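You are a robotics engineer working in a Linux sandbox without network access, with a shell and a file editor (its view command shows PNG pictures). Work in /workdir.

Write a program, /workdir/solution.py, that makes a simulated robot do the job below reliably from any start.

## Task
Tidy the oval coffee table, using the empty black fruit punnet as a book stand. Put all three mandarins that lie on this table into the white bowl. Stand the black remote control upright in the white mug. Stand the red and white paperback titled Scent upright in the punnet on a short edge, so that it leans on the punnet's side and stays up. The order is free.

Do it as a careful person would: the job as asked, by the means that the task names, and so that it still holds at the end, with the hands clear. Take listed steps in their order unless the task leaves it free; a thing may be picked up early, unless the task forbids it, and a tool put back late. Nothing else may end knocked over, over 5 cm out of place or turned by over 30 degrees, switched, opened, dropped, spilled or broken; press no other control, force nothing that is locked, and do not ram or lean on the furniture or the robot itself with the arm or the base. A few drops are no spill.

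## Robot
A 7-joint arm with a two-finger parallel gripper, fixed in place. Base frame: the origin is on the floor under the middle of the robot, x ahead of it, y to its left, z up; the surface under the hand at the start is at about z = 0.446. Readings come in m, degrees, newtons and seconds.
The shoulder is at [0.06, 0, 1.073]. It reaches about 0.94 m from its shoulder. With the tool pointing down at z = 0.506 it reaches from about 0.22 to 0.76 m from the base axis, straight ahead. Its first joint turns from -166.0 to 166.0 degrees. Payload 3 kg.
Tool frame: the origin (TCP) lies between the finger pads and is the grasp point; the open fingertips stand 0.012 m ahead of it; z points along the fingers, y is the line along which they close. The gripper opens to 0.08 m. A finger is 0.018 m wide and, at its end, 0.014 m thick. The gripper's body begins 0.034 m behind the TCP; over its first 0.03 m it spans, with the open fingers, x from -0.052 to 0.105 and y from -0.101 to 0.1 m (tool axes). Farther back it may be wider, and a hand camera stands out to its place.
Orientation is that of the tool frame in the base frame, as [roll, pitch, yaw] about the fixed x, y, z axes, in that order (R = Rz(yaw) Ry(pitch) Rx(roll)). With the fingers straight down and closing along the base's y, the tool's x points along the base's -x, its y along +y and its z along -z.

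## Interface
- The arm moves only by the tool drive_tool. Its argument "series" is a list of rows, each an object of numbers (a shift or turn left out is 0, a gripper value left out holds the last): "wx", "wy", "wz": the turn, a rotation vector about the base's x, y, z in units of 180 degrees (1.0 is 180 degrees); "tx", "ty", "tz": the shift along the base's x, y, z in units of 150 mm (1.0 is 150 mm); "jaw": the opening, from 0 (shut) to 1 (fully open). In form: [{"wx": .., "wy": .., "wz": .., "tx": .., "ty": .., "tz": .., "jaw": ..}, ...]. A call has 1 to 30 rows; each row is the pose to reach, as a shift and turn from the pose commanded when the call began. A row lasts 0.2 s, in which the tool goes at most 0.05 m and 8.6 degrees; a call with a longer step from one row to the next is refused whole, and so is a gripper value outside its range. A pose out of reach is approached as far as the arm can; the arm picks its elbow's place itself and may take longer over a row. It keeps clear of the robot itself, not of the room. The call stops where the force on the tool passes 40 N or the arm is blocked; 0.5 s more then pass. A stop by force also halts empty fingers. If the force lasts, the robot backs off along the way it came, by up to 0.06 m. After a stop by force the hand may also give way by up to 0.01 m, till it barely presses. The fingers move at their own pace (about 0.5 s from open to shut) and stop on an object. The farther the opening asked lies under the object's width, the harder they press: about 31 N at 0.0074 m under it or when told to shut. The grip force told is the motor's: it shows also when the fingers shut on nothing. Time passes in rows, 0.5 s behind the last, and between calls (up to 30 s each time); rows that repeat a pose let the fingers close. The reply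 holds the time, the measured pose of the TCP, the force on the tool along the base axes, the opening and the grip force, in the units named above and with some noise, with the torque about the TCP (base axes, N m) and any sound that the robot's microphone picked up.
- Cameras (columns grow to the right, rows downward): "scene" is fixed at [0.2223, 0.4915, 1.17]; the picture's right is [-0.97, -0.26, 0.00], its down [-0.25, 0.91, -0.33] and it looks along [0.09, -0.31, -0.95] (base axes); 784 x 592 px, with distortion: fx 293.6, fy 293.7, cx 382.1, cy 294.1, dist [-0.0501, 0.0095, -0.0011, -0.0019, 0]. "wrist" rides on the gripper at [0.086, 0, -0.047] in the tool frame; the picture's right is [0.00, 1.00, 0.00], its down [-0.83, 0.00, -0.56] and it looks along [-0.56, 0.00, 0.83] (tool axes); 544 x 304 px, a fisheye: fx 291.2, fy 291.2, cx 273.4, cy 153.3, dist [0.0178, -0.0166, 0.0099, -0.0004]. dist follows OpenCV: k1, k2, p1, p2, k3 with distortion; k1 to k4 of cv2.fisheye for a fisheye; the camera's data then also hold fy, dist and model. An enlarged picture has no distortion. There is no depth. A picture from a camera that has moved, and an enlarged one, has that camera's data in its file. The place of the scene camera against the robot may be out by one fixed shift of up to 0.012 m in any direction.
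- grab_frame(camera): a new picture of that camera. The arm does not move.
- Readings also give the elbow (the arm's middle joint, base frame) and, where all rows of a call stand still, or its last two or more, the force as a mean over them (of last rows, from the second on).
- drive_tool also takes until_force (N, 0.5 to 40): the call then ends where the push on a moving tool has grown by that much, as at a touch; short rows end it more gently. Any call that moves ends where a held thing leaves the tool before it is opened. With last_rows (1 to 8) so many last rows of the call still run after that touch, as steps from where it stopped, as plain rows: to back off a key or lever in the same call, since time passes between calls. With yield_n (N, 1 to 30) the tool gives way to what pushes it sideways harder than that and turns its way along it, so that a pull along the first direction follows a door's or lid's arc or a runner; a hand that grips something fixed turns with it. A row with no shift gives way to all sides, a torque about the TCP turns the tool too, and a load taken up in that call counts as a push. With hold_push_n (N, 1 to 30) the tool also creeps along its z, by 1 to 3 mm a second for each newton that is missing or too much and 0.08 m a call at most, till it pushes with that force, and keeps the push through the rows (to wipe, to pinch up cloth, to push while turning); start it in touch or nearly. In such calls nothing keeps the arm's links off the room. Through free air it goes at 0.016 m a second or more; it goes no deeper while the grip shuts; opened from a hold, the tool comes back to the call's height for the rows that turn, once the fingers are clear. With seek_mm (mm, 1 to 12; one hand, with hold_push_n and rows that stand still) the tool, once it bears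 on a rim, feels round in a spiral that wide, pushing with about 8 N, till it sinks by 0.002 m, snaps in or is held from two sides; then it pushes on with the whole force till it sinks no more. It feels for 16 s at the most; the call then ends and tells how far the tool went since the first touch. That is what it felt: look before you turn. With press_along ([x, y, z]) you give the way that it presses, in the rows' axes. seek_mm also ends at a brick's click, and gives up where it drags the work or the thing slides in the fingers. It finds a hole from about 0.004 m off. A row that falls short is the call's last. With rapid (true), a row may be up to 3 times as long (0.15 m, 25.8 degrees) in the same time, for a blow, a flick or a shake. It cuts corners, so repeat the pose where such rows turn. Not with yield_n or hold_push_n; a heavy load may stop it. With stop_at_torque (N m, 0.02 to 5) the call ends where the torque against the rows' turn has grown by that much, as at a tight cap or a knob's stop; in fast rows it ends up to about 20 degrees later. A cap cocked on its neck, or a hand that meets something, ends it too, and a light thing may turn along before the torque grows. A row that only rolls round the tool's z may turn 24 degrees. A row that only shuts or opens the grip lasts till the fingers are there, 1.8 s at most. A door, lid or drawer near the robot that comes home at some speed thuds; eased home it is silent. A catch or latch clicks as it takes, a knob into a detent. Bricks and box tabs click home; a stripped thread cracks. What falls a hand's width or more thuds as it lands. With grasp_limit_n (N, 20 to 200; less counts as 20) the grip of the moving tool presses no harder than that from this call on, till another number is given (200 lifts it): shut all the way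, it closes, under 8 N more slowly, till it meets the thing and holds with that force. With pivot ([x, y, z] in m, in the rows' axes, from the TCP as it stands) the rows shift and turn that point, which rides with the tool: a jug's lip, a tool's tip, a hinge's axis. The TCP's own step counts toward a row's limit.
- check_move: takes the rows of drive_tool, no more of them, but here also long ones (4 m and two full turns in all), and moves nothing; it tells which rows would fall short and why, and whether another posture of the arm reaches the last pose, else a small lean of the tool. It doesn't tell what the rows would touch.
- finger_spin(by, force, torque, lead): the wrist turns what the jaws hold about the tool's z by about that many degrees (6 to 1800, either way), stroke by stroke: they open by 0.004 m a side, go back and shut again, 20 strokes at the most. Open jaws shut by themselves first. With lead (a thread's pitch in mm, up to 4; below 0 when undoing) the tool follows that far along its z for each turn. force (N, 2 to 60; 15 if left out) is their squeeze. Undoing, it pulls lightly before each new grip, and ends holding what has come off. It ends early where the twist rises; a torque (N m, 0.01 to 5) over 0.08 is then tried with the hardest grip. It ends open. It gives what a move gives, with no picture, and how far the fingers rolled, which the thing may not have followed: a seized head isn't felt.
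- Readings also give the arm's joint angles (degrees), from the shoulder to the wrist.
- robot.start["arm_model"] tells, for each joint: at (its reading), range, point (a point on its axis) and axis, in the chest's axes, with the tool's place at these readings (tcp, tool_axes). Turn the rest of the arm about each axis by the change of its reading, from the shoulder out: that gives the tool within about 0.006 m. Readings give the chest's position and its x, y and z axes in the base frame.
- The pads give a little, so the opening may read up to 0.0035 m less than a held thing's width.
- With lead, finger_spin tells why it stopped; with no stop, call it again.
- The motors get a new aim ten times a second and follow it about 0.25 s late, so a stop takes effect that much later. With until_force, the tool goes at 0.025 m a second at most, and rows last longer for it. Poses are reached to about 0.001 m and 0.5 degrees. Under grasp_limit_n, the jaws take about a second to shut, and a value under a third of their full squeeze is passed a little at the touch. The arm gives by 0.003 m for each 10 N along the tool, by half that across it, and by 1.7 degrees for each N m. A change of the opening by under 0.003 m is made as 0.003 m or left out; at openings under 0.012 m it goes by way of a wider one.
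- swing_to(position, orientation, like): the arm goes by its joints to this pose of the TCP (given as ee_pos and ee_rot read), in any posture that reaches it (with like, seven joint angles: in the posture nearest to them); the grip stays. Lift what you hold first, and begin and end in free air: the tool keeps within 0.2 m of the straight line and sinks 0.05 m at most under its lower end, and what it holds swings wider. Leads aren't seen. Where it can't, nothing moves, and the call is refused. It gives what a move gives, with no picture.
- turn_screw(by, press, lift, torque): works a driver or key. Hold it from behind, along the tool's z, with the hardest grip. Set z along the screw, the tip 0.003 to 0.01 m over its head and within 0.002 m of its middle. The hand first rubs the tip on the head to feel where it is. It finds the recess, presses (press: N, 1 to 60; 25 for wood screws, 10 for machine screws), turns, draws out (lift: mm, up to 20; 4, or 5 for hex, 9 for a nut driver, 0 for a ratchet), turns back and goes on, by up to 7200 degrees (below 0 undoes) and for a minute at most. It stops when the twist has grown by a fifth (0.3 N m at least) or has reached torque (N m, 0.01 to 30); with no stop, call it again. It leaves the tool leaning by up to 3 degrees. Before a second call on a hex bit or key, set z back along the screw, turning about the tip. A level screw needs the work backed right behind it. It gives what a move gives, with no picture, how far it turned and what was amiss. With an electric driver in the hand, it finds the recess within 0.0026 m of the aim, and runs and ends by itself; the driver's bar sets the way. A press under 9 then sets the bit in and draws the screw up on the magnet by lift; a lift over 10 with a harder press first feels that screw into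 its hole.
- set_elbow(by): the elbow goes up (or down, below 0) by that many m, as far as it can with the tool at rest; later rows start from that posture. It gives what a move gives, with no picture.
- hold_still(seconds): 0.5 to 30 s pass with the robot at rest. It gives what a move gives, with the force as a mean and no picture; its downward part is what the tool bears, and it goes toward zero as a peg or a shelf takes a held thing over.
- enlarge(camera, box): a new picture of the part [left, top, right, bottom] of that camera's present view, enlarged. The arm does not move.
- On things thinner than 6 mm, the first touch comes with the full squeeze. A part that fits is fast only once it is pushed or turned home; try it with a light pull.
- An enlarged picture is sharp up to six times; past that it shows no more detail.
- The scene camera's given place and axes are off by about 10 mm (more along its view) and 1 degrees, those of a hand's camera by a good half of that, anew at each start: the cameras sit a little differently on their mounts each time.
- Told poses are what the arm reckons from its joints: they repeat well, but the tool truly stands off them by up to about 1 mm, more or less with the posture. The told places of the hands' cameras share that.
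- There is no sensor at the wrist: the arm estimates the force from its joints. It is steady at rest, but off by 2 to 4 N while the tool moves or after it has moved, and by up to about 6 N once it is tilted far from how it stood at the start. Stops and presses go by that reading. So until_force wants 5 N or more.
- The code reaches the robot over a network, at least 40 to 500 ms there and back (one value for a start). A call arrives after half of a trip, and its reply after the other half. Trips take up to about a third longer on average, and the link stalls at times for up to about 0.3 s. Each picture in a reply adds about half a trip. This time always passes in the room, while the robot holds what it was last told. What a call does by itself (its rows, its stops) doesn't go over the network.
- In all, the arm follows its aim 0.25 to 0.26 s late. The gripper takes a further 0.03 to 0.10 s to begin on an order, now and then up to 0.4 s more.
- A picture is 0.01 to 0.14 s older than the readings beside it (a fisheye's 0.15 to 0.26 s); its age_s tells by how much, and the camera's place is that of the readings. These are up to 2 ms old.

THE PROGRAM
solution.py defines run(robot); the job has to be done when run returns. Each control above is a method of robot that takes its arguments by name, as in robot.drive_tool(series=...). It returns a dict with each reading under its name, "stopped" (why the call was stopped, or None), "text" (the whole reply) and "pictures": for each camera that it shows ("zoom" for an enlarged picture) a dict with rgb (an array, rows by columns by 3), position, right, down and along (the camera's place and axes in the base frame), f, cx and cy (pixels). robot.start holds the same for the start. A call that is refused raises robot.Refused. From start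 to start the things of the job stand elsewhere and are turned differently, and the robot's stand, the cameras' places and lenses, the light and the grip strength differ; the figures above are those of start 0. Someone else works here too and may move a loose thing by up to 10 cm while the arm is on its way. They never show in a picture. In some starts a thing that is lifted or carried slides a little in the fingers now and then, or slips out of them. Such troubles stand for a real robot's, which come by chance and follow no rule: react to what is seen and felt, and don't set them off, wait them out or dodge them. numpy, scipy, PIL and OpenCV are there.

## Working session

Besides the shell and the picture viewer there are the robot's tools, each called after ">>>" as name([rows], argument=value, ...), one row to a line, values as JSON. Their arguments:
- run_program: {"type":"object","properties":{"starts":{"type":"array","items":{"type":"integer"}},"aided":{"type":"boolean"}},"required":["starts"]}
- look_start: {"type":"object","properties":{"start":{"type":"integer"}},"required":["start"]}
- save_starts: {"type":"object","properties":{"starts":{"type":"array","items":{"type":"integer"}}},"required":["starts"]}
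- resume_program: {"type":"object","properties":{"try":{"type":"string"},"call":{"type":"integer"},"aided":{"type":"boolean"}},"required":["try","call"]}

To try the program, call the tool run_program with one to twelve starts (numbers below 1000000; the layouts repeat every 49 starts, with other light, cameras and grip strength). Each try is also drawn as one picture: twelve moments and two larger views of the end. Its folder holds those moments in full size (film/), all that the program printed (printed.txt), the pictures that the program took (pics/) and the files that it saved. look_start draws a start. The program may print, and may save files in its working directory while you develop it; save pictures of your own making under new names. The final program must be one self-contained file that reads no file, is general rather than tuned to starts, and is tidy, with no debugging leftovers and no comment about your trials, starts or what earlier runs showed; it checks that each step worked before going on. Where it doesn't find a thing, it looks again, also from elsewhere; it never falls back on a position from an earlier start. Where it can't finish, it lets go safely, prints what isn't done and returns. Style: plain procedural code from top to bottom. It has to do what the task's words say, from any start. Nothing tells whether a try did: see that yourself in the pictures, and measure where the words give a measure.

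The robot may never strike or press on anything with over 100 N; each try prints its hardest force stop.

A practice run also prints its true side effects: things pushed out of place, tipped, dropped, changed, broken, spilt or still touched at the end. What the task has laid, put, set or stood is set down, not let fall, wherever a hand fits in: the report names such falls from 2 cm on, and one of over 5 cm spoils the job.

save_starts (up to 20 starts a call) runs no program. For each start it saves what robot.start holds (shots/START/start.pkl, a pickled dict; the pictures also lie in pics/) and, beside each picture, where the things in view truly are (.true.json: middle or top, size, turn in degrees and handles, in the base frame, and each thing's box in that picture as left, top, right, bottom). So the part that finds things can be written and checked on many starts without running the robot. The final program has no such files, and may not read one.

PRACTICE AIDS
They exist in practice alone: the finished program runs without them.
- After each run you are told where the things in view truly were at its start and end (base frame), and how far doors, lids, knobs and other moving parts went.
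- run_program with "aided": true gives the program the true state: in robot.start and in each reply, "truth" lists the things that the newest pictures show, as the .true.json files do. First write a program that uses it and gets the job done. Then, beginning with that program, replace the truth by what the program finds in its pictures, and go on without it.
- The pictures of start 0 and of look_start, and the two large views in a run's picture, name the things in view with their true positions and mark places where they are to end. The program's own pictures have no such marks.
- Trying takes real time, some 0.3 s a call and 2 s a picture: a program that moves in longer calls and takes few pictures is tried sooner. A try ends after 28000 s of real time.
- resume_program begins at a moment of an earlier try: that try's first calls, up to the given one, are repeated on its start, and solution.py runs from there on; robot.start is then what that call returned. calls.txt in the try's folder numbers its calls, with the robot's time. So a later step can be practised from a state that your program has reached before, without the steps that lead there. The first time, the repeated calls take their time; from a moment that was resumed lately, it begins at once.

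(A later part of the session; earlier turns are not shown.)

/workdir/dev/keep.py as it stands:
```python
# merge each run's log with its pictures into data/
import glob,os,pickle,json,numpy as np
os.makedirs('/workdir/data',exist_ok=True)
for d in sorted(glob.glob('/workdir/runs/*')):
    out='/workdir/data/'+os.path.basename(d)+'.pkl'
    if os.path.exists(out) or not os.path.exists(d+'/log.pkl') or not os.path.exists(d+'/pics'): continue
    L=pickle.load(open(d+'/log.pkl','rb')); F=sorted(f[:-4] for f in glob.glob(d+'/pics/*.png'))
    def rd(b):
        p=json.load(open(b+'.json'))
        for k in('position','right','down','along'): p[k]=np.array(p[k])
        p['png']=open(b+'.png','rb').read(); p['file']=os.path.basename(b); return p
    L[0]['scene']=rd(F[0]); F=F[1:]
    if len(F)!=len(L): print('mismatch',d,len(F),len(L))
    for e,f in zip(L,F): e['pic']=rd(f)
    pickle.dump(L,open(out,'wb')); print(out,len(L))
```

>>> run_program(starts=[24,3,4,41], aided=true)

```text
start 24: the program ran to its end; ended at 833 s after 545 calls; force stops 0; side effects: none; picture: runs/018_start24/film.png
truly, at the start (base frame, m): mandarin middle [0.753, 0.339, 0.475], turned 119.0 degrees; rice bowl middle [0.59, 0.466, 0.483], turned 20.0 degrees; mandarin middle [0.569, 0.277, 0.475], turned -113.0 degrees; television remote middle [0.46, 0.341, 0.463], turned 136.0 degrees; mug middle [0.37, 0.492, 0.501], turned -37.0 degrees; paperback middle [0.455, 0.121, 0.463], turned -76.0 degrees; fruit punnet middle [0.194, 0.639, 0.541], turned -121.0 degrees; mandarin middle [0.339, 0.23, 0.475], turned 113.0 degrees; tied tulip bunch middle [0.76, 0.03, 0.672], turned -136.0 degrees; bottle cap middle [0.766, 0.231, 0.763], turned 14.0 degrees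; flower vase middle [0.738, 0.019, 0.553], turned -136.0 degrees
truly, at the end (base frame, m): mandarin middle [0.558, 0.461, 0.509], turned 122.0 degrees; rice bowl middle [0.589, 0.466, 0.483], turned 19.0 degrees; mandarin middle [0.59, 0.448, 0.481], turned -24.0 degrees; television remote middle [0.281, 0.276, 0.464], turned 76.0 degrees; mug middle [0.37, 0.492, 0.501], turned -37.0 degrees; paperback middle [0.455, 0.121, 0.463], turned -76.0 degrees; fruit punnet middle [0.194, 0.639, 0.541], turned -121.0 degrees; mandarin middle [0.582, 0.489, 0.487], turned 84.0 degrees; bottle cap middle [0.766, 0.231, 0.763], turned 14.0 degrees; tied tulip bunch middle [0.76, 0.03, 0.672], turned -136.0 degrees; wine bottle middle [0.766, 0.231, 0.611], turned 14.0 degrees
truly, parts that move: remote channel down button slides from 0 (shut) to 2 (open) mm: -0 at the start, -0 to -0 on the way, -0 at the end; remote channel up button slides from 0 (shut) to 2 (open) mm: -0 at the start, -0 to -0 on the way, -0 at the end; remote volume down button slides from 0 (shut) to 2 (open) mm: -0 at the start, -0 to -0 on the way, -0 at the end; remote volume up button slides from 0 (shut) to 2 (open) mm: -0 at the start, -0 to -0 on the way, -0 at the end; remote power button slides from 0 (shut) to 2 (open) mm: -0 at the start, -0 to -0 on the way, -0 at the end; remote mute button slides from 0 (shut) to 2 (open) mm: -0 at the start, -0 to -0 on the way, -0 at the end
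 54], '1': [1, -18, 26], '2': [-7, 23, 32]} [('e bowl', [0.589, 0.466], 19.0, 0), ('remote', [0.281, 0.276], 76.0, 0), ('erback', [0.455, 0.121], -76.0, 0)]
STEP remote_to_mug [] 532.3
   state {'0': [-31, -5, 54], '1': [1, -18, 26], '2': [-7, 23, 32]} [('e bowl', [0.589, 0.466], 19.0, 0), ('remote', [0.281, 0.276], 76.0, 0), ('erback', [0.455, 0.121], -76.0, 0)]
STEP remote_to_mug [] 559.1
   state {'0': [-31, -5, 54], '1': [1, -18, 26], '2': [-7, 23, 32]} [('e bowl', [0.589, 0.466], 19.0, 0), ('remote', [0.281, 0.276], 76.0, 0), ('erback', [0.455, 0.121], -76.0, 0)]
STEP remote_to_mug [] 586.0
   state {'0': [-31, -5, 54], '1': [1, -18, 26], '2': [-7, 23, 32]} [('e bowl', [0.589, 0.466], 19.0, 0), ('remote', [0.281, 0.276], 76.0, 0), ('erback', [0.455, 0.121], -76.0, 0)]
STEP remote_to_mug [] 613.5
   state {'0': [-31, -5, 54], '1': [1, -18, 26], '2': [-7, 23, 32]} [('e bowl', [0.589, 0.466], 19.0, 0), ('remote', [0.281, 0.276], 76.0, 0), ('erback', [0.455, 0.121], -76.0, 0)]
STEP remote_to_mug [] 641.1
   state {'0': [-31, -5, 54], '1': [1, -18, 26], '2': [-7, 23, 32]} [('e bowl', [0.589, 0.466], 19.0, 0), ('remote', [0.281, 0.276], 76.0, 0), ('erback', [0.455, 0.121], -76.0, 0)]
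STEP remote_to_mug [] 669.5
   state {'0': [-31, -5, 54], '1': [1, -18, 26], '2': [-7, 23, 32]} [('e bowl', [0.589, 0.466], 19.0, 0), ('remote', [0.281, 0.276], 76.0, 0), ('erback', [0.455, 0.121], -76.0, 0)]
STEP remote_to_mug [] 695.5
   state {'0': [-31, -5, 54], '1': [1, -18, 26], '2': [-7, 23, 32]} [('e bowl', [0.589, 0.466], 19.0, 0), ('remote', [0.281, 0.276], 76.0, 0), ('erback', [0.455, 0.121], -76.0, 0)]
STEP remote_to_mug [] 723.8
   state {'0': [-31, -5, 54], '1': [1, -18, 26], '2': [-7, 23, 32]} [('e bowl', [0.589, 0.466], 19.0, 0), ('remote', [0.281, 0.276], 76.0, 0), ('erback', [0.455, 0.121], -76.0, 0)]
STEP remote_to_mug [] 751.8
   state {'0': [-31, -5, 54], '1': [1, -18, 26], '2': [-7, 23, 32]} [('e bowl', [0.589, 0.466], 19.0, 0), ('remote', [0.281, 0.276], 76.0, 0), ('erback', [0.455, 0.121], -76.0, 0)]
STEP remote_to_mug [] 779.2
   state {'0': [-31, -5, 54], '1': [1, -18, 26], '2': [-7, 23, 32]} [('e bowl', [0.589, 0.466], 19.0, 0), ('remote', [0.281, 0.276], 76.0, 0), ('erback', [0.455, 0.121], -76.0, 0)]
STEP remote_to_mug [] 805.2
   state {'0': [-31, -5, 54], '1': [1, -18, 26], '2': [-7, 23, 32]} [('e bowl', [0.589, 0.466], 19.0, 0), ('remote', [0.281, 0.276], 76.0, 0), ('erback', [0.455, 0.121], -76.0, 0)]
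LEFT ['remote_to_mug', 'book_to_punnet'] []

start 3: the program ran to its end; ended at 1062 s after 543 calls; force stops 8, the hardest at 40 N; side effects: none; picture: runs/018_start3/film.png
truly, at the start (base frame, m): mandarin middle [0.619, 0.459, 0.465], turned -120.0 degrees; rice bowl middle [0.437, 0.336, 0.473], turned -124.0 degrees; mandarin middle [0.669, 0.332, 0.465], turned -68.0 degrees; television remote middle [0.29, 0.333, 0.454], turned 42.0 degrees; mug middle [0.497, 0.497, 0.491], turned 144.0 degrees; paperback middle [0.432, 0.109, 0.453], turned -137.0 degrees; fruit punnet middle [0.177, 0.577, 0.531], turned -124.0 degrees; mandarin middle [0.295, 0.169, 0.465], turned -132.0 degrees; cake box middle [0.165, 0.542, 0.466], turned -120.0 degrees; remote mute button middle [0.255, 0.388, 0.465], slid to -0.0 (shut 0.0, open 0.002); remote power button middle [0.238, 0.374, 0.465], slid to -0.0 (shut 0.0, open 0.002); remote channel up button middle [0.279, 0.362, 0.465], slid to -0.0 (shut 0.0, open 0.002); remote volume up button middle [0.263, 0.347, 0.465], slid to -0.0 (shut 0.0, open 0.002); remote channel down button middle [0.295, 0.344, 0.465], slid to -0.0 (shut 0.0, open 0.002); remote volume down button middle [0.279, 0.329, 0.465], slid to -0.0 (shut 0.0, open 0.002)
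truly, at the end (base frame, m): mandarin middle [0.408, 0.347, 0.5], turned -133.0 degrees; rice bowl middle [0.438, 0.336, 0.473], turned -124.0 degrees; mandarin middle [0.443, 0.311, 0.481], turned -22.0 degrees; television remote middle [0.509, 0.488, 0.533], turned -75.0 degrees; mug middle [0.497, 0.497, 0.491], turned 144.0 degrees; paperback middle [0.221, 0.547, 0.584], turned 146.0 degrees; fruit punnet middle [0.177, 0.577, 0.531], turned -124.0 degrees; mandarin middle [0.439, 0.352, 0.472], turned -111.0 degrees; bottle cap middle [0.729, 0.142, 0.754], turned 11.0 degrees; tied tulip bunch middle [0.712, -0.059, 0.662], turned -148.0 degrees; wine bottle middle [0.729, 0.142, 0.602], turned 11.0 degrees
truly, parts that move: remote mute button slides from 0 (shut) to 2 (open) mm: -0 at the start, -0 to -0 on the way, -0 at the end; remote power button slides from 0 (shut) to 2 (open) mm: -0 at the start, -0 to -0 on the way, -0 at the end; remote channel up button slides from 0 (shut) to 2 (open) mm: -0 at the start, -0 to -0 on the way, -0 at the end; remote volume up button slides from 0 (shut) to 2 (open) mm: -0 at the start, -0 to -0 on the way, -0 at the end; remote channel down button slides from 0 (shut) to 2 (open) mm: -0 at the start, -0 to -0 on the way, -0 at the end; remote volume down button slides from 0 (shut) to 2 (open) mm: -0 at the start, -0 to -0 on the way, -0 at the end
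09, 0.488], -75.0, 90), ('erback', [0.403, 0.003], -46.0, 0)]
STEP book_to_punnet [] 623.9
  STOP 649.5 [0.4036, 0.003, 0.4736] stopped in row 5: the force on the tool passed its limit at 40 N (the readings are from after the stop); the c
   state {'0': [-30, 11, 55], '1': [5, -25, 36], '2': [1, 16, 27]} [('e bowl', [0.438, 0.336], -124.0, 0), ('remote', [0.509, 0.488], -75.0, 90), ('erback', [0.403, 0.003], -46.0, 0)]
STEP book_to_punnet [] 668.9
  STOP 698.8 [0.4007, -0.0131, 0.4738] stopped in row 16: the force on the tool passed its limit at 40 N (the readings are from after the stop); the 
   state {'0': [-30, 11, 55], '1': [5, -25, 36], '2': [1, 16, 27]} [('e bowl', [0.438, 0.336], -124.0, 0), ('remote', [0.509, 0.488], -75.0, 90), ('erback', [0.403, -0.009], -40.0, 0)]
STEP book_to_punnet [] 717.0
  STOP 741.2 [0.4042, -0.0101, 0.4733] stopped in row 3: the force on the tool passed its limit at 40 N (the readings are from after the stop); the c
   state {'0': [-30, 11, 55], '1': [5, -25, 36], '2': [1, 16, 27]} [('e bowl', [0.438, 0.336], -124.0, 0), ('remote', [0.509, 0.488], -75.0, 90), ('erback', [0.403, -0.009], -40.0, 0)]
STEP book_to_punnet [] 760.4
   state {'0': [-30, 11, 55], '1': [5, -25, 36], '2': [1, 16, 27]} [('e bowl', [0.438, 0.336], -124.0, 0), ('remote', [0.509, 0.488], -75.0, 90), ('erback', [0.394, -0.037], 1.0, 0)]
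STEP book_to_punnet [] 808.9
   state {'0': [-30, 11, 55], '1': [5, -25, 36], '2': [1, 16, 27]} [('e bowl', [0.438, 0.336], -124.0, 0), ('remote', [0.509, 0.488], -75.0, 90), ('erback', [0.396, -0.039], 12.0, 0)]
STEP book_to_punnet [] 855.5
   state {'0': [-30, 11, 55], '1': [5, -25, 36], '2': [1, 16, 27]} [('e bowl', [0.438, 0.336], -124.0, 0), ('remote', [0.509, 0.488], -75.0, 90), ('erback', [0.396, -0.041], 22.0, 0)]
STEP book_to_punnet [] 901.5
   state {'0': [-30, 11, 55], '1': [5, -25, 36], '2': [1, 16, 27]} [('e bowl', [0.438, 0.336], -124.0, 0), ('remote', [0.509, 0.488], -75.0, 90), ('erback', [0.397, -0.042], 40.0, 0)]
STEP book_to_punnet [] 945.9
   state {'0': [-30, 11, 55], '1': [5, -25, 36], '2': [1, 16, 27]} [('e bowl', [0.438, 0.336], -124.0, 0), ('remote', [0.509, 0.488], -75.0, 90), ('erback', [0.398, -0.043], 55.0, 0)]
STEP book_to_punnet [] 989.2
   in hand paperback [ 0.  1. 78.] 90 [0.601, 0.788] 0.0159
   state {'0': [-30, 11, 55], '1': [5, -25, 36], '2': [1, 16, 27]} [('e bowl', [0.438, 0.336], -124.0, 0), ('remote', [0.509, 0.488], -75.0, 90), ('erback', [0.221, 0.547], 146.0, 78)]
LEFT [] []

start 4: the program ran to its end; ended at 853 s after 422 calls; force stops 2, the hardest at 46 N; side effects: none; picture: runs/018_start4/film.png
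truly, at the start (base frame, m): mandarin middle [0.653, 0.212, 0.461], turned 69.0 degrees; rice bowl middle [0.626, 0.559, 0.469], turned -125.0 degrees; mandarin middle [0.681, 0.436, 0.461], turned -172.0 degrees; television remote middle [0.348, 0.496, 0.449], turned 125.0 degrees; mug middle [0.456, 0.591, 0.487], turned -43.0 degrees; paperback middle [0.495, 0.275, 0.449], turned -58.0 degrees; fruit punnet middle [0.188, 0.679, 0.527], turned -116.0 degrees; mandarin middle [0.223, 0.406, 0.461], turned 53.0 degrees; tied tulip bunch middle [0.807, 0.124, 0.657], turned -131.0 degrees; flower vase middle [0.786, 0.111, 0.538], turned -131.0 degrees; wine bottle middle [0.794, 0.325, 0.597], turned 19.0 degrees
truly, at the end (base frame, m): mandarin middle [0.614, 0.541, 0.466], turned -88.0 degrees; rice bowl middle [0.623, 0.552, 0.469], turned -121.0 degrees; mandarin middle [0.653, 0.545, 0.49], turned -80.0 degrees; television remote middle [0.445, 0.604, 0.528], turned -60.0 degrees; mug middle [0.456, 0.591, 0.487], turned -43.0 degrees; paperback middle [0.236, 0.655, 0.579], turned 154.0 degrees; fruit punnet middle [0.188, 0.679, 0.527], turned -116.0 degrees; mandarin middle [0.619, 0.581, 0.484], turned 43.0 degrees; bottle cap middle [0.794, 0.325, 0.749], turned 19.0 degrees; tied tulip bunch middle [0.807, 0.124, 0.657], turned -131.0 degrees; wine bottle middle [0.794, 0.325, 0.597], turned 19.0 degrees
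truly, parts that move: remote volume down button slides from 0 (shut) to 2 (open) mm: -0 at the start, -0 to -0 on the way, -0 at the end; remote channel down button slides from 0 (shut) to 2 (open) mm: -0 at the start, -0 to -0 on the way, -0 at the end; remote volume up button slides from 0 (shut) to 2 (open) mm: -0 at the start, -0 to -0 on the way, -0 at the end; remote channel up button slides from 0 (shut) to 2 (open) mm: -0 at the start, -0 to -0 on the way, -0 at the end; remote power button slides from 0 (shut) to 2 (open) mm: -0 at the start, -0 to -0 on the way, -0 at the end; remote mute button slides from 0 (shut) to 2 (open) mm: -0 at the start, -0 to -0 on the way, -0 at the end
. 16.] 90 [0.566, 0.732] 0.0436
   state {'0': [-9, -11, 25], '1': [30, -7, 49], '2': [-4, 29, 43]} [('e bowl', [0.623, 0.552], -121.0, 0), ('remote', [0.445, 0.604], -60.0, 90), ('erback', [0.495, 0.275], -58.0, 0)]
STEP book_to_punnet [] 436.9
   state {'0': [-9, -11, 25], '1': [30, -7, 49], '2': [-4, 29, 43]} [('e bowl', [0.623, 0.552], -121.0, 0), ('remote', [0.445, 0.604], -60.0, 90), ('erback', [0.407, 0.2], 6.0, 0)]
STEP book_to_punnet [] 486.2
   state {'0': [-9, -11, 25], '1': [30, -7, 49], '2': [-4, 29, 43]} [('e bowl', [0.623, 0.552], -121.0, 0), ('remote', [0.445, 0.604], -60.0, 90), ('erback', [0.403, 0.183], 14.0, 0)]
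STEP book_to_punnet [] 531.1
   state {'0': [-9, -11, 25], '1': [30, -7, 49], '2': [-4, 29, 43]} [('e bowl', [0.623, 0.552], -121.0, 0), ('remote', [0.445, 0.604], -60.0, 90), ('erback', [0.401, 0.176], 18.0, 0)]
STEP book_to_punnet [] 575.0
   state {'0': [-9, -11, 25], '1': [30, -7, 49], '2': [-4, 29, 43]} [('e bowl', [0.623, 0.552], -121.0, 0), ('remote', [0.445, 0.604], -60.0, 90), ('erback', [0.399, 0.173], 20.0, 0)]
STEP book_to_punnet [] 617.2
   state {'0': [-9, -11, 25], '1': [30, -7, 49], '2': [-4, 29, 43]} [('e bowl', [0.623, 0.552], -121.0, 0), ('remote', [0.445, 0.604], -60.0, 90), ('erback', [0.402, 0.176], 55.0, 0)]
STEP book_to_punnet [] 659.3
  STOP 682.1 [0.4025, 0.1763, 0.4688] stopped in row 5: the force on the tool passed its limit at 42 N (the readings are from after the stop); the c
   state {'0': [-9, -11, 25], '1': [30, -7, 49], '2': [-4, 29, 43]} [('e bowl', [0.623, 0.552], -121.0, 0), ('remote', [0.445, 0.604], -60.0, 90), ('erback', [0.402, 0.176], 55.0, 0)]
STEP book_to_punnet [] 699.2
   state {'0': [-9, -11, 25], '1': [30, -7, 49], '2': [-4, 29, 43]} [('e bowl', [0.623, 0.552], -121.0, 0), ('remote', [0.445, 0.604], -60.0, 90), ('erback', [0.402, 0.175], 55.0, 0)]
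STEP book_to_punnet [] 740.5
  STOP 764.5 [0.4024, 0.176, 0.469] stopped in row 7: the force on the tool passed its limit at 46 N (the readings are from after the stop); the c
   state {'0': [-9, -11, 25], '1': [30, -7, 49], '2': [-4, 29, 43]} [('e bowl', [0.623, 0.552], -121.0, 0), ('remote', [0.445, 0.604], -60.0, 90), ('erback', [0.401, 0.175], 55.0, 0)]
STEP book_to_punnet [] 781.2
   in hand paperback [ 0.  1. 77.] 90 [0.598, 0.785] 0.0158
   state {'0': [-9, -11, 25], '1': [30, -7, 49], '2': [-4, 29, 43]} [('e bowl', [0.623, 0.552], -121.0, 0), ('remote', [0.445, 0.604], -60.0, 90), ('erback', [0.236, 0.655], 154.0, 77)]
LEFT [] []

start 41: the program ran to its end; ended at 798 s after 475 calls; force stops 4, the hardest at 45 N; side effects: none; picture: runs/018_start41/film.png
truly, at the start (base frame, m): mandarin middle [0.626, 0.066, 0.461], turned 130.0 degrees; rice bowl middle [0.697, 0.184, 0.469], turned 88.0 degrees; mandarin middle [0.705, -0.071, 0.461], turned -111.0 degrees; television remote middle [0.33, 0.355, 0.45], turned 89.0 degrees; mug middle [0.611, 0.366, 0.487], turned -163.0 degrees; paperback middle [0.374, 0.008, 0.449], turned 168.0 degrees; fruit punnet middle [0.492, 0.605, 0.527], turned -167.0 degrees; mandarin middle [0.328, 0.169, 0.461], turned -15.0 degrees; remote volume down button middle [0.326, 0.344, 0.461], slid to -0.0 (shut 0.0, open 0.002); remote volume up button middle [0.302, 0.345, 0.461], slid to -0.0 (shut 0.0, open 0.002); remote channel down button middle [0.326, 0.366, 0.461], slid to -0.0 (shut 0.0, open 0.002); remote channel up button middle [0.302, 0.367, 0.461], slid to -0.0 (shut 0.0, open 0.002); remote power button middle [0.266, 0.345, 0.461], slid to -0.0 (shut 0.0, open 0.002); remote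 mute button middle [0.266, 0.367, 0.461], slid to -0.0 (shut 0.0, open 0.002); bottle cap middle [0.593, -0.09, 0.75], turned -33.0 degrees
truly, at the end (base frame, m): mandarin middle [0.685, 0.189, 0.468], turned 173.0 degrees; rice bowl middle [0.697, 0.183, 0.469], turned 89.0 degrees; mandarin middle [0.719, 0.201, 0.492], turned -128.0 degrees; television remote middle [0.627, 0.369, 0.529], turned 30.0 degrees; mug middle [0.611, 0.366, 0.487], turned -163.0 degrees; paperback middle [0.502, 0.552, 0.58], turned 103.0 degrees; fruit punnet middle [0.492, 0.605, 0.527], turned -167.0 degrees; mandarin middle [0.712, 0.159, 0.481], turned 151.0 degrees; bottle cap middle [0.593, -0.09, 0.75], turned -33.0 degrees; tied tulip bunch middle [0.444, -0.225, 0.658], turned 177.0 degrees; wine bottle middle [0.593, -0.09, 0.598], turned -33.0 degrees
truly, parts that move: remote volume down button slides from 0 (shut) to 2 (open) mm: -0 at the start, -0 to -0 on the way, -0 at the end; remote volume up button slides from 0 (shut) to 2 (open) mm: -0 at the start, -0 to -0 on the way, -0 at the end; remote channel down button slides from 0 (shut) to 2 (open) mm: -0 at the start, -0 to -0 on the way, -0 at the end; remote channel up button slides from 0 (shut) to 2 (open) mm: -0 at the start, -0 to -0 on the way, -0 at the end; remote power button slides from 0 (shut) to 2 (open) mm: -0 at the start, -0 to -0 on the way, -0 at the end; remote mute button slides from 0 (shut) to 2 (open) mm: -0 at the start, -0 to -0 on the way, -0 at the end
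rback', [0.257, 0.294], 68.0, 0)]
STEP book_to_punnet [] 435.6
  STOP 455.4 [0.2592, 0.3257, 0.472] stopped in row 18: the force on the tool passed its limit at 40 N (the readings are from after the stop); the 
   state {'0': [-12, 6, 27], '1': [22, 18, 51], '2': [15, -24, 40]} [('e bowl', [0.697, 0.183], 89.0, 0), ('remote', [0.627, 0.369], 30.0, 90), ('erback', [0.258, 0.3], 66.0, 0)]
STEP book_to_punnet [] 466.6
   state {'0': [-12, 6, 27], '1': [22, 18, 51], '2': [15, -24, 40]} [('e bowl', [0.697, 0.183], 89.0, 0), ('remote', [0.627, 0.369], 30.0, 90), ('erback', [0.26, 0.306], 64.0, 0)]
STEP book_to_punnet [] 501.5
   state {'0': [-12, 6, 27], '1': [22, 18, 51], '2': [15, -24, 40]} [('e bowl', [0.697, 0.183], 89.0, 0), ('remote', [0.627, 0.369], 30.0, 90), ('erback', [0.261, 0.311], 62.0, 0)]
STEP book_to_punnet [] 537.2
   state {'0': [-12, 6, 27], '1': [22, 18, 51], '2': [15, -24, 40]} [('e bowl', [0.697, 0.183], 89.0, 0), ('remote', [0.627, 0.369], 30.0, 90), ('erback', [0.262, 0.314], 61.0, 0)]
STEP book_to_punnet [] 572.9
  STOP 586.9 [0.2625, 0.3143, 0.4721] stopped in row 7: the force on the tool passed its limit at 45 N (the readings are from after the stop); the c
   state {'0': [-12, 6, 27], '1': [22, 18, 51], '2': [15, -24, 40]} [('e bowl', [0.697, 0.183], 89.0, 0), ('remote', [0.627, 0.369], 30.0, 90), ('erback', [0.262, 0.317], 60.0, 0)]
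STEP book_to_punnet [] 608.2
   state {'0': [-12, 6, 27], '1': [22, 18, 51], '2': [15, -24, 40]} [('e bowl', [0.697, 0.183], 89.0, 0), ('remote', [0.627, 0.369], 30.0, 90), ('erback', [0.262, 0.319], 59.0, 0)]
STEP book_to_punnet [] 643.1
   state {'0': [-12, 6, 27], '1': [22, 18, 51], '2': [15, -24, 40]} [('e bowl', [0.697, 0.183], 89.0, 0), ('remote', [0.627, 0.369], 30.0, 90), ('erback', [0.263, 0.323], 58.0, 0)]
STEP book_to_punnet [] 675.4
   state {'0': [-12, 6, 27], '1': [22, 18, 51], '2': [15, -24, 40]} [('e bowl', [0.697, 0.183], 89.0, 0), ('remote', [0.627, 0.369], 30.0, 90), ('erback', [0.263, 0.325], 57.0, 0)]
STEP book_to_punnet [] 708.3
   state {'0': [-12, 6, 27], '1': [22, 18, 51], '2': [15, -24, 40]} [('e bowl', [0.697, 0.183], 89.0, 0), ('remote', [0.627, 0.369], 30.0, 90), ('erback', [0.26, 0.353], 7.0, 0)]
STEP book_to_punnet [] 744.1
   in hand paperback [ 1. -0. 76.] 90 [0.598, 0.787] 0.0158
   state {'0': [-12, 6, 27], '1': [22, 18, 51], '2': [15, -24, 40]} [('e bowl', [0.697, 0.183], 89.0, 0), ('remote', [0.627, 0.369], 30.0, 90), ('erback', [0.502, 0.552], 103.0, 103)]
LEFT [] []
```

```bash
cd /workdir; python dev/keep.py; grep -v "LEFT \[\] \[\]" /tmp/dall.txt; wc -l /tmp/dall.txt; f(){ sed -e "s/('e bowl', //; s/('remote', /R/; s/('erback', /B/; s/stopped in row/row/; s/the force on the tool passed its limit/F/; s/(the readings.*//; s/[ ']//g" $1 | tr '\n' ' ' | sed 's/STEP/\n/g'; }; f runs/018_start24/printed.txt | head -13; f runs/018_start3/printed.txt | head -20;  f runs/018_start4/printed.txt | head -14; f runs/018_start41/printed.txt | head -12
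```

```text
25 21s T270 pulll mandl 14 mandl 14 mandl 8 pushk pushk remog pushk bookt pushk bookt pushk LEFT ['push_bowl_back'] []
26 147s T660 mandl mandl 14 mandl mandl 12 mandl hookn raken mandl hookn raken mandl hookn raken mandl hookn raken mandl hookn raken mandl hookn raken mandl hookn raken mandl hookn raken mandl hookn raken mandl hookn raken mandl h
42 21s T91 pulll remog bookt pulll remog bookt pulll remog LEFT ['pull_bowl', 'remote_to_mug'] ['mandarin 0', 'mandarin 1', 'mandarin 2']
48 /tmp/dall.txt

mandarin_to_bowl[mandarin1]34.1 inhandmandarin[-0.-0.5.]30[0.594,0.663]0.0416 state{0:[163,-127,20],1:[-4,-11,26],2:[-251,-236,20]}[[0.59,0.466],20.0,0),R[0.46,0.341],136.0,0),B[0.455,0.121],-76.0,0)] 
mandarin_to_bowl[mandarin0]75.8 
mandarin_to_bowl[mandarin2]75.8 inhandmandarin[-0.-0.6.]33[0.587,0.659]0.0406 state{0:[163,-127,20],1:[1,-19,27],2:[-8,22,32]}[[0.59,0.466],20.0,0),R[0.46,0.341],136.0,0),B[0.455,0.121],-76.0,0)] 
mandarin_to_bowl[mandarin0]125.5 
hook_mandarin[mandarin0]125.5 
rake_mandarin[mandarin0]125.5 state{0:[163,-127,20],1:[1,-19,27],2:[-8,22,32]}[[0.59,0.466],20.0,0),R[0.281,0.276],76.0,0),B[0.455,0.121],-76.0,0)] 
mandarin_to_bowl[mandarin0]169.5 
hook_mandarin[mandarin0]169.5 
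rake_mandarin[mandarin0]169.5 state{0:[76,-173,20],1:[1,-19,27],2:[-8,22,32]}[[0.59,0.466],20.0,0),R[0.281,0.276],76.0,0),B[0.455,0.121],-76.0,0)] 
mandarin_to_bowl[mandarin0]239.8 inhandmandarin[-0.0.5.]33[0.592,0.656]0.0423 state{0:[-31,-5,54],1:[1,-18,26],2:[-7,23,32]}[[0.589,0.466],19.0,0),R[0.281,0.276],76.0,0),B[0.455,0.121],-76.0,0)] 
remote_to_mug[]281.2 Aswingwasrefused:itfoundnowaythere;nothingmoved state{0:[-31,-5,54],1:[1,-18,26],2:[-7,23,32]}[[0.589,0.466],19.0,0),R[0.281,0.276],76.0,0),B[0.455,0.121],-76.0,0)] 
remote_to_mug[]310.9 state{0:[-31,-5,54],1:[1,-18,26],2:[-7,23,32]}[[0.589,0.466],19.0,0),R[0.281,0.276],76.0,0),B[0.455,0.121],-76.0,0)] 

mandarin_to_bowl[mandarin2]41.7 inhandmandarin[1.-0.4.]17[0.585,0.646]0.0437 state{0:[181,123,20],1:[231,-4,20],2:[7,15,27]}[[0.438,0.336],-125.0,0),R[0.29,0.333],42.0,0),B[0.432,0.109],-137.0,0)] 
mandarin_to_bowl[mandarin0]95.3 
mandarin_to_bowl[mandarin1]95.3 inhandmandarin[-6.-0.4.]33[0.585,0.654]0.0433 state{0:[181,124,20],1:[5,-25,36],2:[1,17,27]}[[0.438,0.335],-124.0,0),R[0.29,0.333],42.0,0),B[0.432,0.109],-137.0,0)] 
mandarin_to_bowl[mandarin0]144.3 
hook_mandarin[mandarin0]144.3 state{0:[158,74,20],1:[5,-25,36],2:[1,17,27]}[[0.438,0.335],-124.0,0),R[0.29,0.333],42.0,0),B[0.432,0.109],-137.0,0)] 
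mandarin_to_bowl[mandarin0]173.8 inhandmandarin[-0.-0.5.]24[0.589,0.649]0.0414 state{0:[-30,11,55],1:[5,-25,36],2:[1,16,27]}[[0.438,0.336],-124.0,0),R[0.29,0.333],42.0,0),B[0.432,0.109],-137.0,0)] 
remote_to_mug[]220.9 inhandtelevisionremote[44.0.14.]90[0.57,0.735]0.0437 state{0:[-30,11,55],1:[5,-25,36],2:[1,16,27]}[[0.438,0.336],-124.0,0),R[0.509,0.488],-75.0,90),B[0.432,0.109],-137.0,0)] 
book_to_punnet[]281.9 STOP322.2[0.4008,-0.0297,0.4736]row8:Fat40N state{0:[-30,11,55],1:[5,-25,36],2:[1,16,27]}[[0.438,0.336],-124.0,0),R[0.509,0.488],-75.0,90),B[0.408,0.019],-71.0,0)] 
book_to_punnet[]340.9 STOP367.1[0.4237,-0.0117,0.4736]row12:Fat40N state{0:[-30,11,55],1:[5,-25,36],2:[1,16,27]}[[0.438,0.336],-124.0,0),R[0.509,0.488],-75.0,90),B[0.41,0.007],-68.0,0)] 
book_to_punnet[]384.4 state{0:[-30,11,55],1:[5,-25,36],2:[1,16,27]}[[0.438,0.336],-124.0,0),R[0.509,0.488],-75.0,90),B[0.405,0.003],-49.0,0)] 
book_to_punnet[]439.0 state{0:[-30,11,55],1:[5,-25,36],2:[1,16,27]}[[0.438,0.336],-124.0,0),R[0.509,0.488],-75.0,90),B[0.402,0.005],-47.0,0)] 
book_to_punnet[]489.6 STOP513.7[0.4015,0.0026,0.4736]row4:Fat40N state{0:[-30,11,55],1:[5,-25,36],2:[1,16,27]}[[0.438,0.336],-124.0,0),R[0.509,0.488],-75.0,90),B[0.403,0.003],-47.0,0)] 
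book_to_punnet[]534.6 STOP560.7[0.4039,0.0034,0.4733]row5:Fat40N state{0:[-30,11,55],1:[5,-25,36],2:[1,16,27]}[[0.438,0.336],-124.0,0),R[0.509,0.488],-75.0,90),B[0.403,0.003],-46.0,0)] 
book_to_punnet[]579.0 STOP605.4[0.4033,0.0033,0.4735]row2:Fat40N state{0:[-30,11,55],1:[5,-25,36],2:[1,16,27]}[[0.438,0.336],-124.0,0),R[0.509,0.488],-75.0,90),B[0.403,0.003],-46.0,0)] 
book_to_punnet[]623.9 STOP649.5[0.4036,0.003,0.4736]row5:Fat40N state{0:[-30,11,55],1:[5,-25,36],2:[1,16,27]}[[0.438,0.336],-124.0,0),R[0.509,0.488],-75.0,90),B[0.403,0.003],-46.0,0)] 
book_to_punnet[]668.9 STOP698.8[0.4007,-0.0131,0.4738]row16:Fat40N state{0:[-30,11,55],1:[5,-25,36],2:[1,16,27]}[[0.438,0.336],-124.0,0),R[0.509,0.488],-75.0,90),B[0.403,-0.009],-40.0,0)] 
book_to_punnet[]717.0 STOP741.2[0.4042,-0.0101,0.4733]row3:Fat40N state{0:[-30,11,55],1:[5,-25,36],2:[1,16,27]}[[0.438,0.336],-124.0,0),R[0.509,0.488],-75.0,90),B[0.403,-0.009],-40.0,0)] 
book_to_punnet[]760.4 state{0:[-30,11,55],1:[5,-25,36],2:[1,16,27]}[[0.438,0.336],-124.0,0),R[0.509,0.488],-75.0,90),B[0.394,-0.037],1.0,0)] 
book_to_punnet[]808.9 state{0:[-30,11,55],1:[5,-25,36],2:[1,16,27]}[[0.438,0.336],-124.0,0),R[0.509,0.488],-75.0,90),B[0.396,-0.039],12.0,0)] 

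pull_bowl[np.float64(0.10400000000000001)]39.5 state{0:[103,-280,20],1:[131,-56,20],2:[-327,-86,20]}[[0.55,0.492],-118.0,0),R[0.348,0.496],125.0,0),B[0.495,0.275],-58.0,0)] 
mandarin_to_bowl[mandarin1]77.9 
mandarin_to_bowl[mandarin0]77.9 inhandmandarin[-1.0.4.]35[0.582,0.648]0.0419 state{0:[-10,-11,25],1:[131,-56,20],2:[-327,-86,20]}[[0.55,0.492],-118.0,0),R[0.348,0.496],125.0,0),B[0.495,0.275],-58.0,0)] 
mandarin_to_bowl[mandarin1]140.5 
mandarin_to_bowl[mandarin2]140.5 inhandmandarin[-0.-1.4.]42[0.578,0.643]0.0422 state{0:[-8,-12,26],1:[131,-56,20],2:[-6,28,42]}[[0.55,0.492],-117.0,0),R[0.348,0.496],125.0,0),B[0.495,0.275],-58.0,0)] 
mandarin_to_bowl[mandarin1]194.3 
hook_mandarin[mandarin1]194.3 
rake_mandarin[mandarin1]194.3 state{0:[-8,-12,26],1:[63,-148,20],2:[-6,28,42]}[[0.55,0.492],-117.0,0),R[0.348,0.496],125.0,0),B[0.495,0.275],-58.0,0)] 
mandarin_to_bowl[mandarin1]284.7 inhandmandarin[1.-1.4.]33[0.574,0.647]0.0409 state{0:[-8,-12,25],1:[31,-5,50],2:[-6,28,43]}[[0.55,0.492],-117.0,0),R[0.348,0.496],125.0,0),B[0.495,0.275],-58.0,0)] 
push_bowl_back[]335.0 state{0:[-9,-11,25],1:[30,-7,49],2:[-4,29,43]}[[0.623,0.552],-121.0,0),R[0.348,0.496],125.0,0),B[0.495,0.275],-58.0,0)] 
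remote_to_mug[]372.6 inhandtelevisionremote[42.1.16.]90[0.566,0.732]0.0436 state{0:[-9,-11,25],1:[30,-7,49],2:[-4,29,43]}[[0.623,0.552],-121.0,0),R[0.445,0.604],-60.0,90),B[0.495,0.275],-58.0,0)] 
book_to_punnet[]436.9 state{0:[-9,-11,25],1:[30,-7,49],2:[-4,29,43]}[[0.623,0.552],-121.0,0),R[0.445,0.604],-60.0,90),B[0.407,0.2],6.0,0)] 
book_to_punnet[]486.2 state{0:[-9,-11,25],1:[30,-7,49],2:[-4,29,43]}[[0.623,0.552],-121.0,0),R[0.445,0.604],-60.0,90),B[0.403,0.183],14.0,0)] 

mandarin_to_bowl[mandarin0]35.2 STOP50.9[0.627,0.0657,0.5355]row5:theheldthingleftthetool;thecommandedposeisnowthemeasuredone state{0:[-63,-98,20],1:[8,-255,20],2:[-369,-15,20]}[[0.697,0.184],88.0,0),R[0.33,0.355],89.0,0),B[0.374,0.008],168.0,0)] 
mandarin_to_bowl[mandarin0]61.1 inhandmandarin[-0.-0.4.]25[0.583,0.651]0.0419 state{0:[-12,3,26],1:[8,-255,20],2:[-369,-15,20]}[[0.697,0.184],88.0,0),R[0.33,0.355],89.0,0),B[0.374,0.008],168.0,0)] 
mandarin_to_bowl[mandarin1]98.6 
mandarin_to_bowl[mandarin2]98.6 inhandmandarin[-1.-0.4.]25[0.578,0.645]0.0413 state{0:[-10,9,27],1:[8,-254,20],2:[17,-21,39]}[[0.697,0.183],89.0,0),R[0.33,0.355],89.0,0),B[0.374,0.008],168.0,0)] 
mandarin_to_bowl[mandarin1]144.8 
hook_mandarin[mandarin1]144.8 
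rake_mandarin[mandarin1]144.8 STOP189.4[0.2956,0.3523,0.5209]theheldthingleftthetool;thecommandedposeisnowthemeasuredone state{0:[-10,9,27],1:[-54,-126,21],2:[17,-21,39]}[[0.697,0.183],89.0,0),R[0.352,0.347],76.0,0),B[0.374,0.008],168.0,0)] 
mandarin_to_bowl[mandarin1]200.9 inhandmandarin[0.-0.4.]77[0.573,0.649]0.0396 state{0:[-12,6,27],1:[22,18,51],2:[15,-24,40]}[[0.697,0.183],89.0,0),R[0.352,0.347],76.0,0),B[0.374,0.008],168.0,0)] 
remote_to_mug[]240.5 inhandtelevisionremote[28.1.35.]90[0.567,0.732]0.0439 state{0:[-12,6,27],1:[22,18,51],2:[15,-24,40]}[[0.697,0.183],89.0,0),R[0.627,0.369],30.0,90),B[0.374,0.008],168.0,0)] 
book_to_punnet[]290.9 state{0:[-12,6,27],1:[22,18,51],2:[15,-24,40]}[[0.697,0.183],89.0,0),R[0.627,0.369],30.0,90),B[0.268,0.239],89.0,0)] 
book_to_punnet[]336.4 state{0:[-12,6,27],1:[22,18,51],2:[15,-24,40]}[[0.697,0.183],89.0,0),R[0.627,0.369],30.0,90),B[0.255,0.286],71.0,0)] 
```

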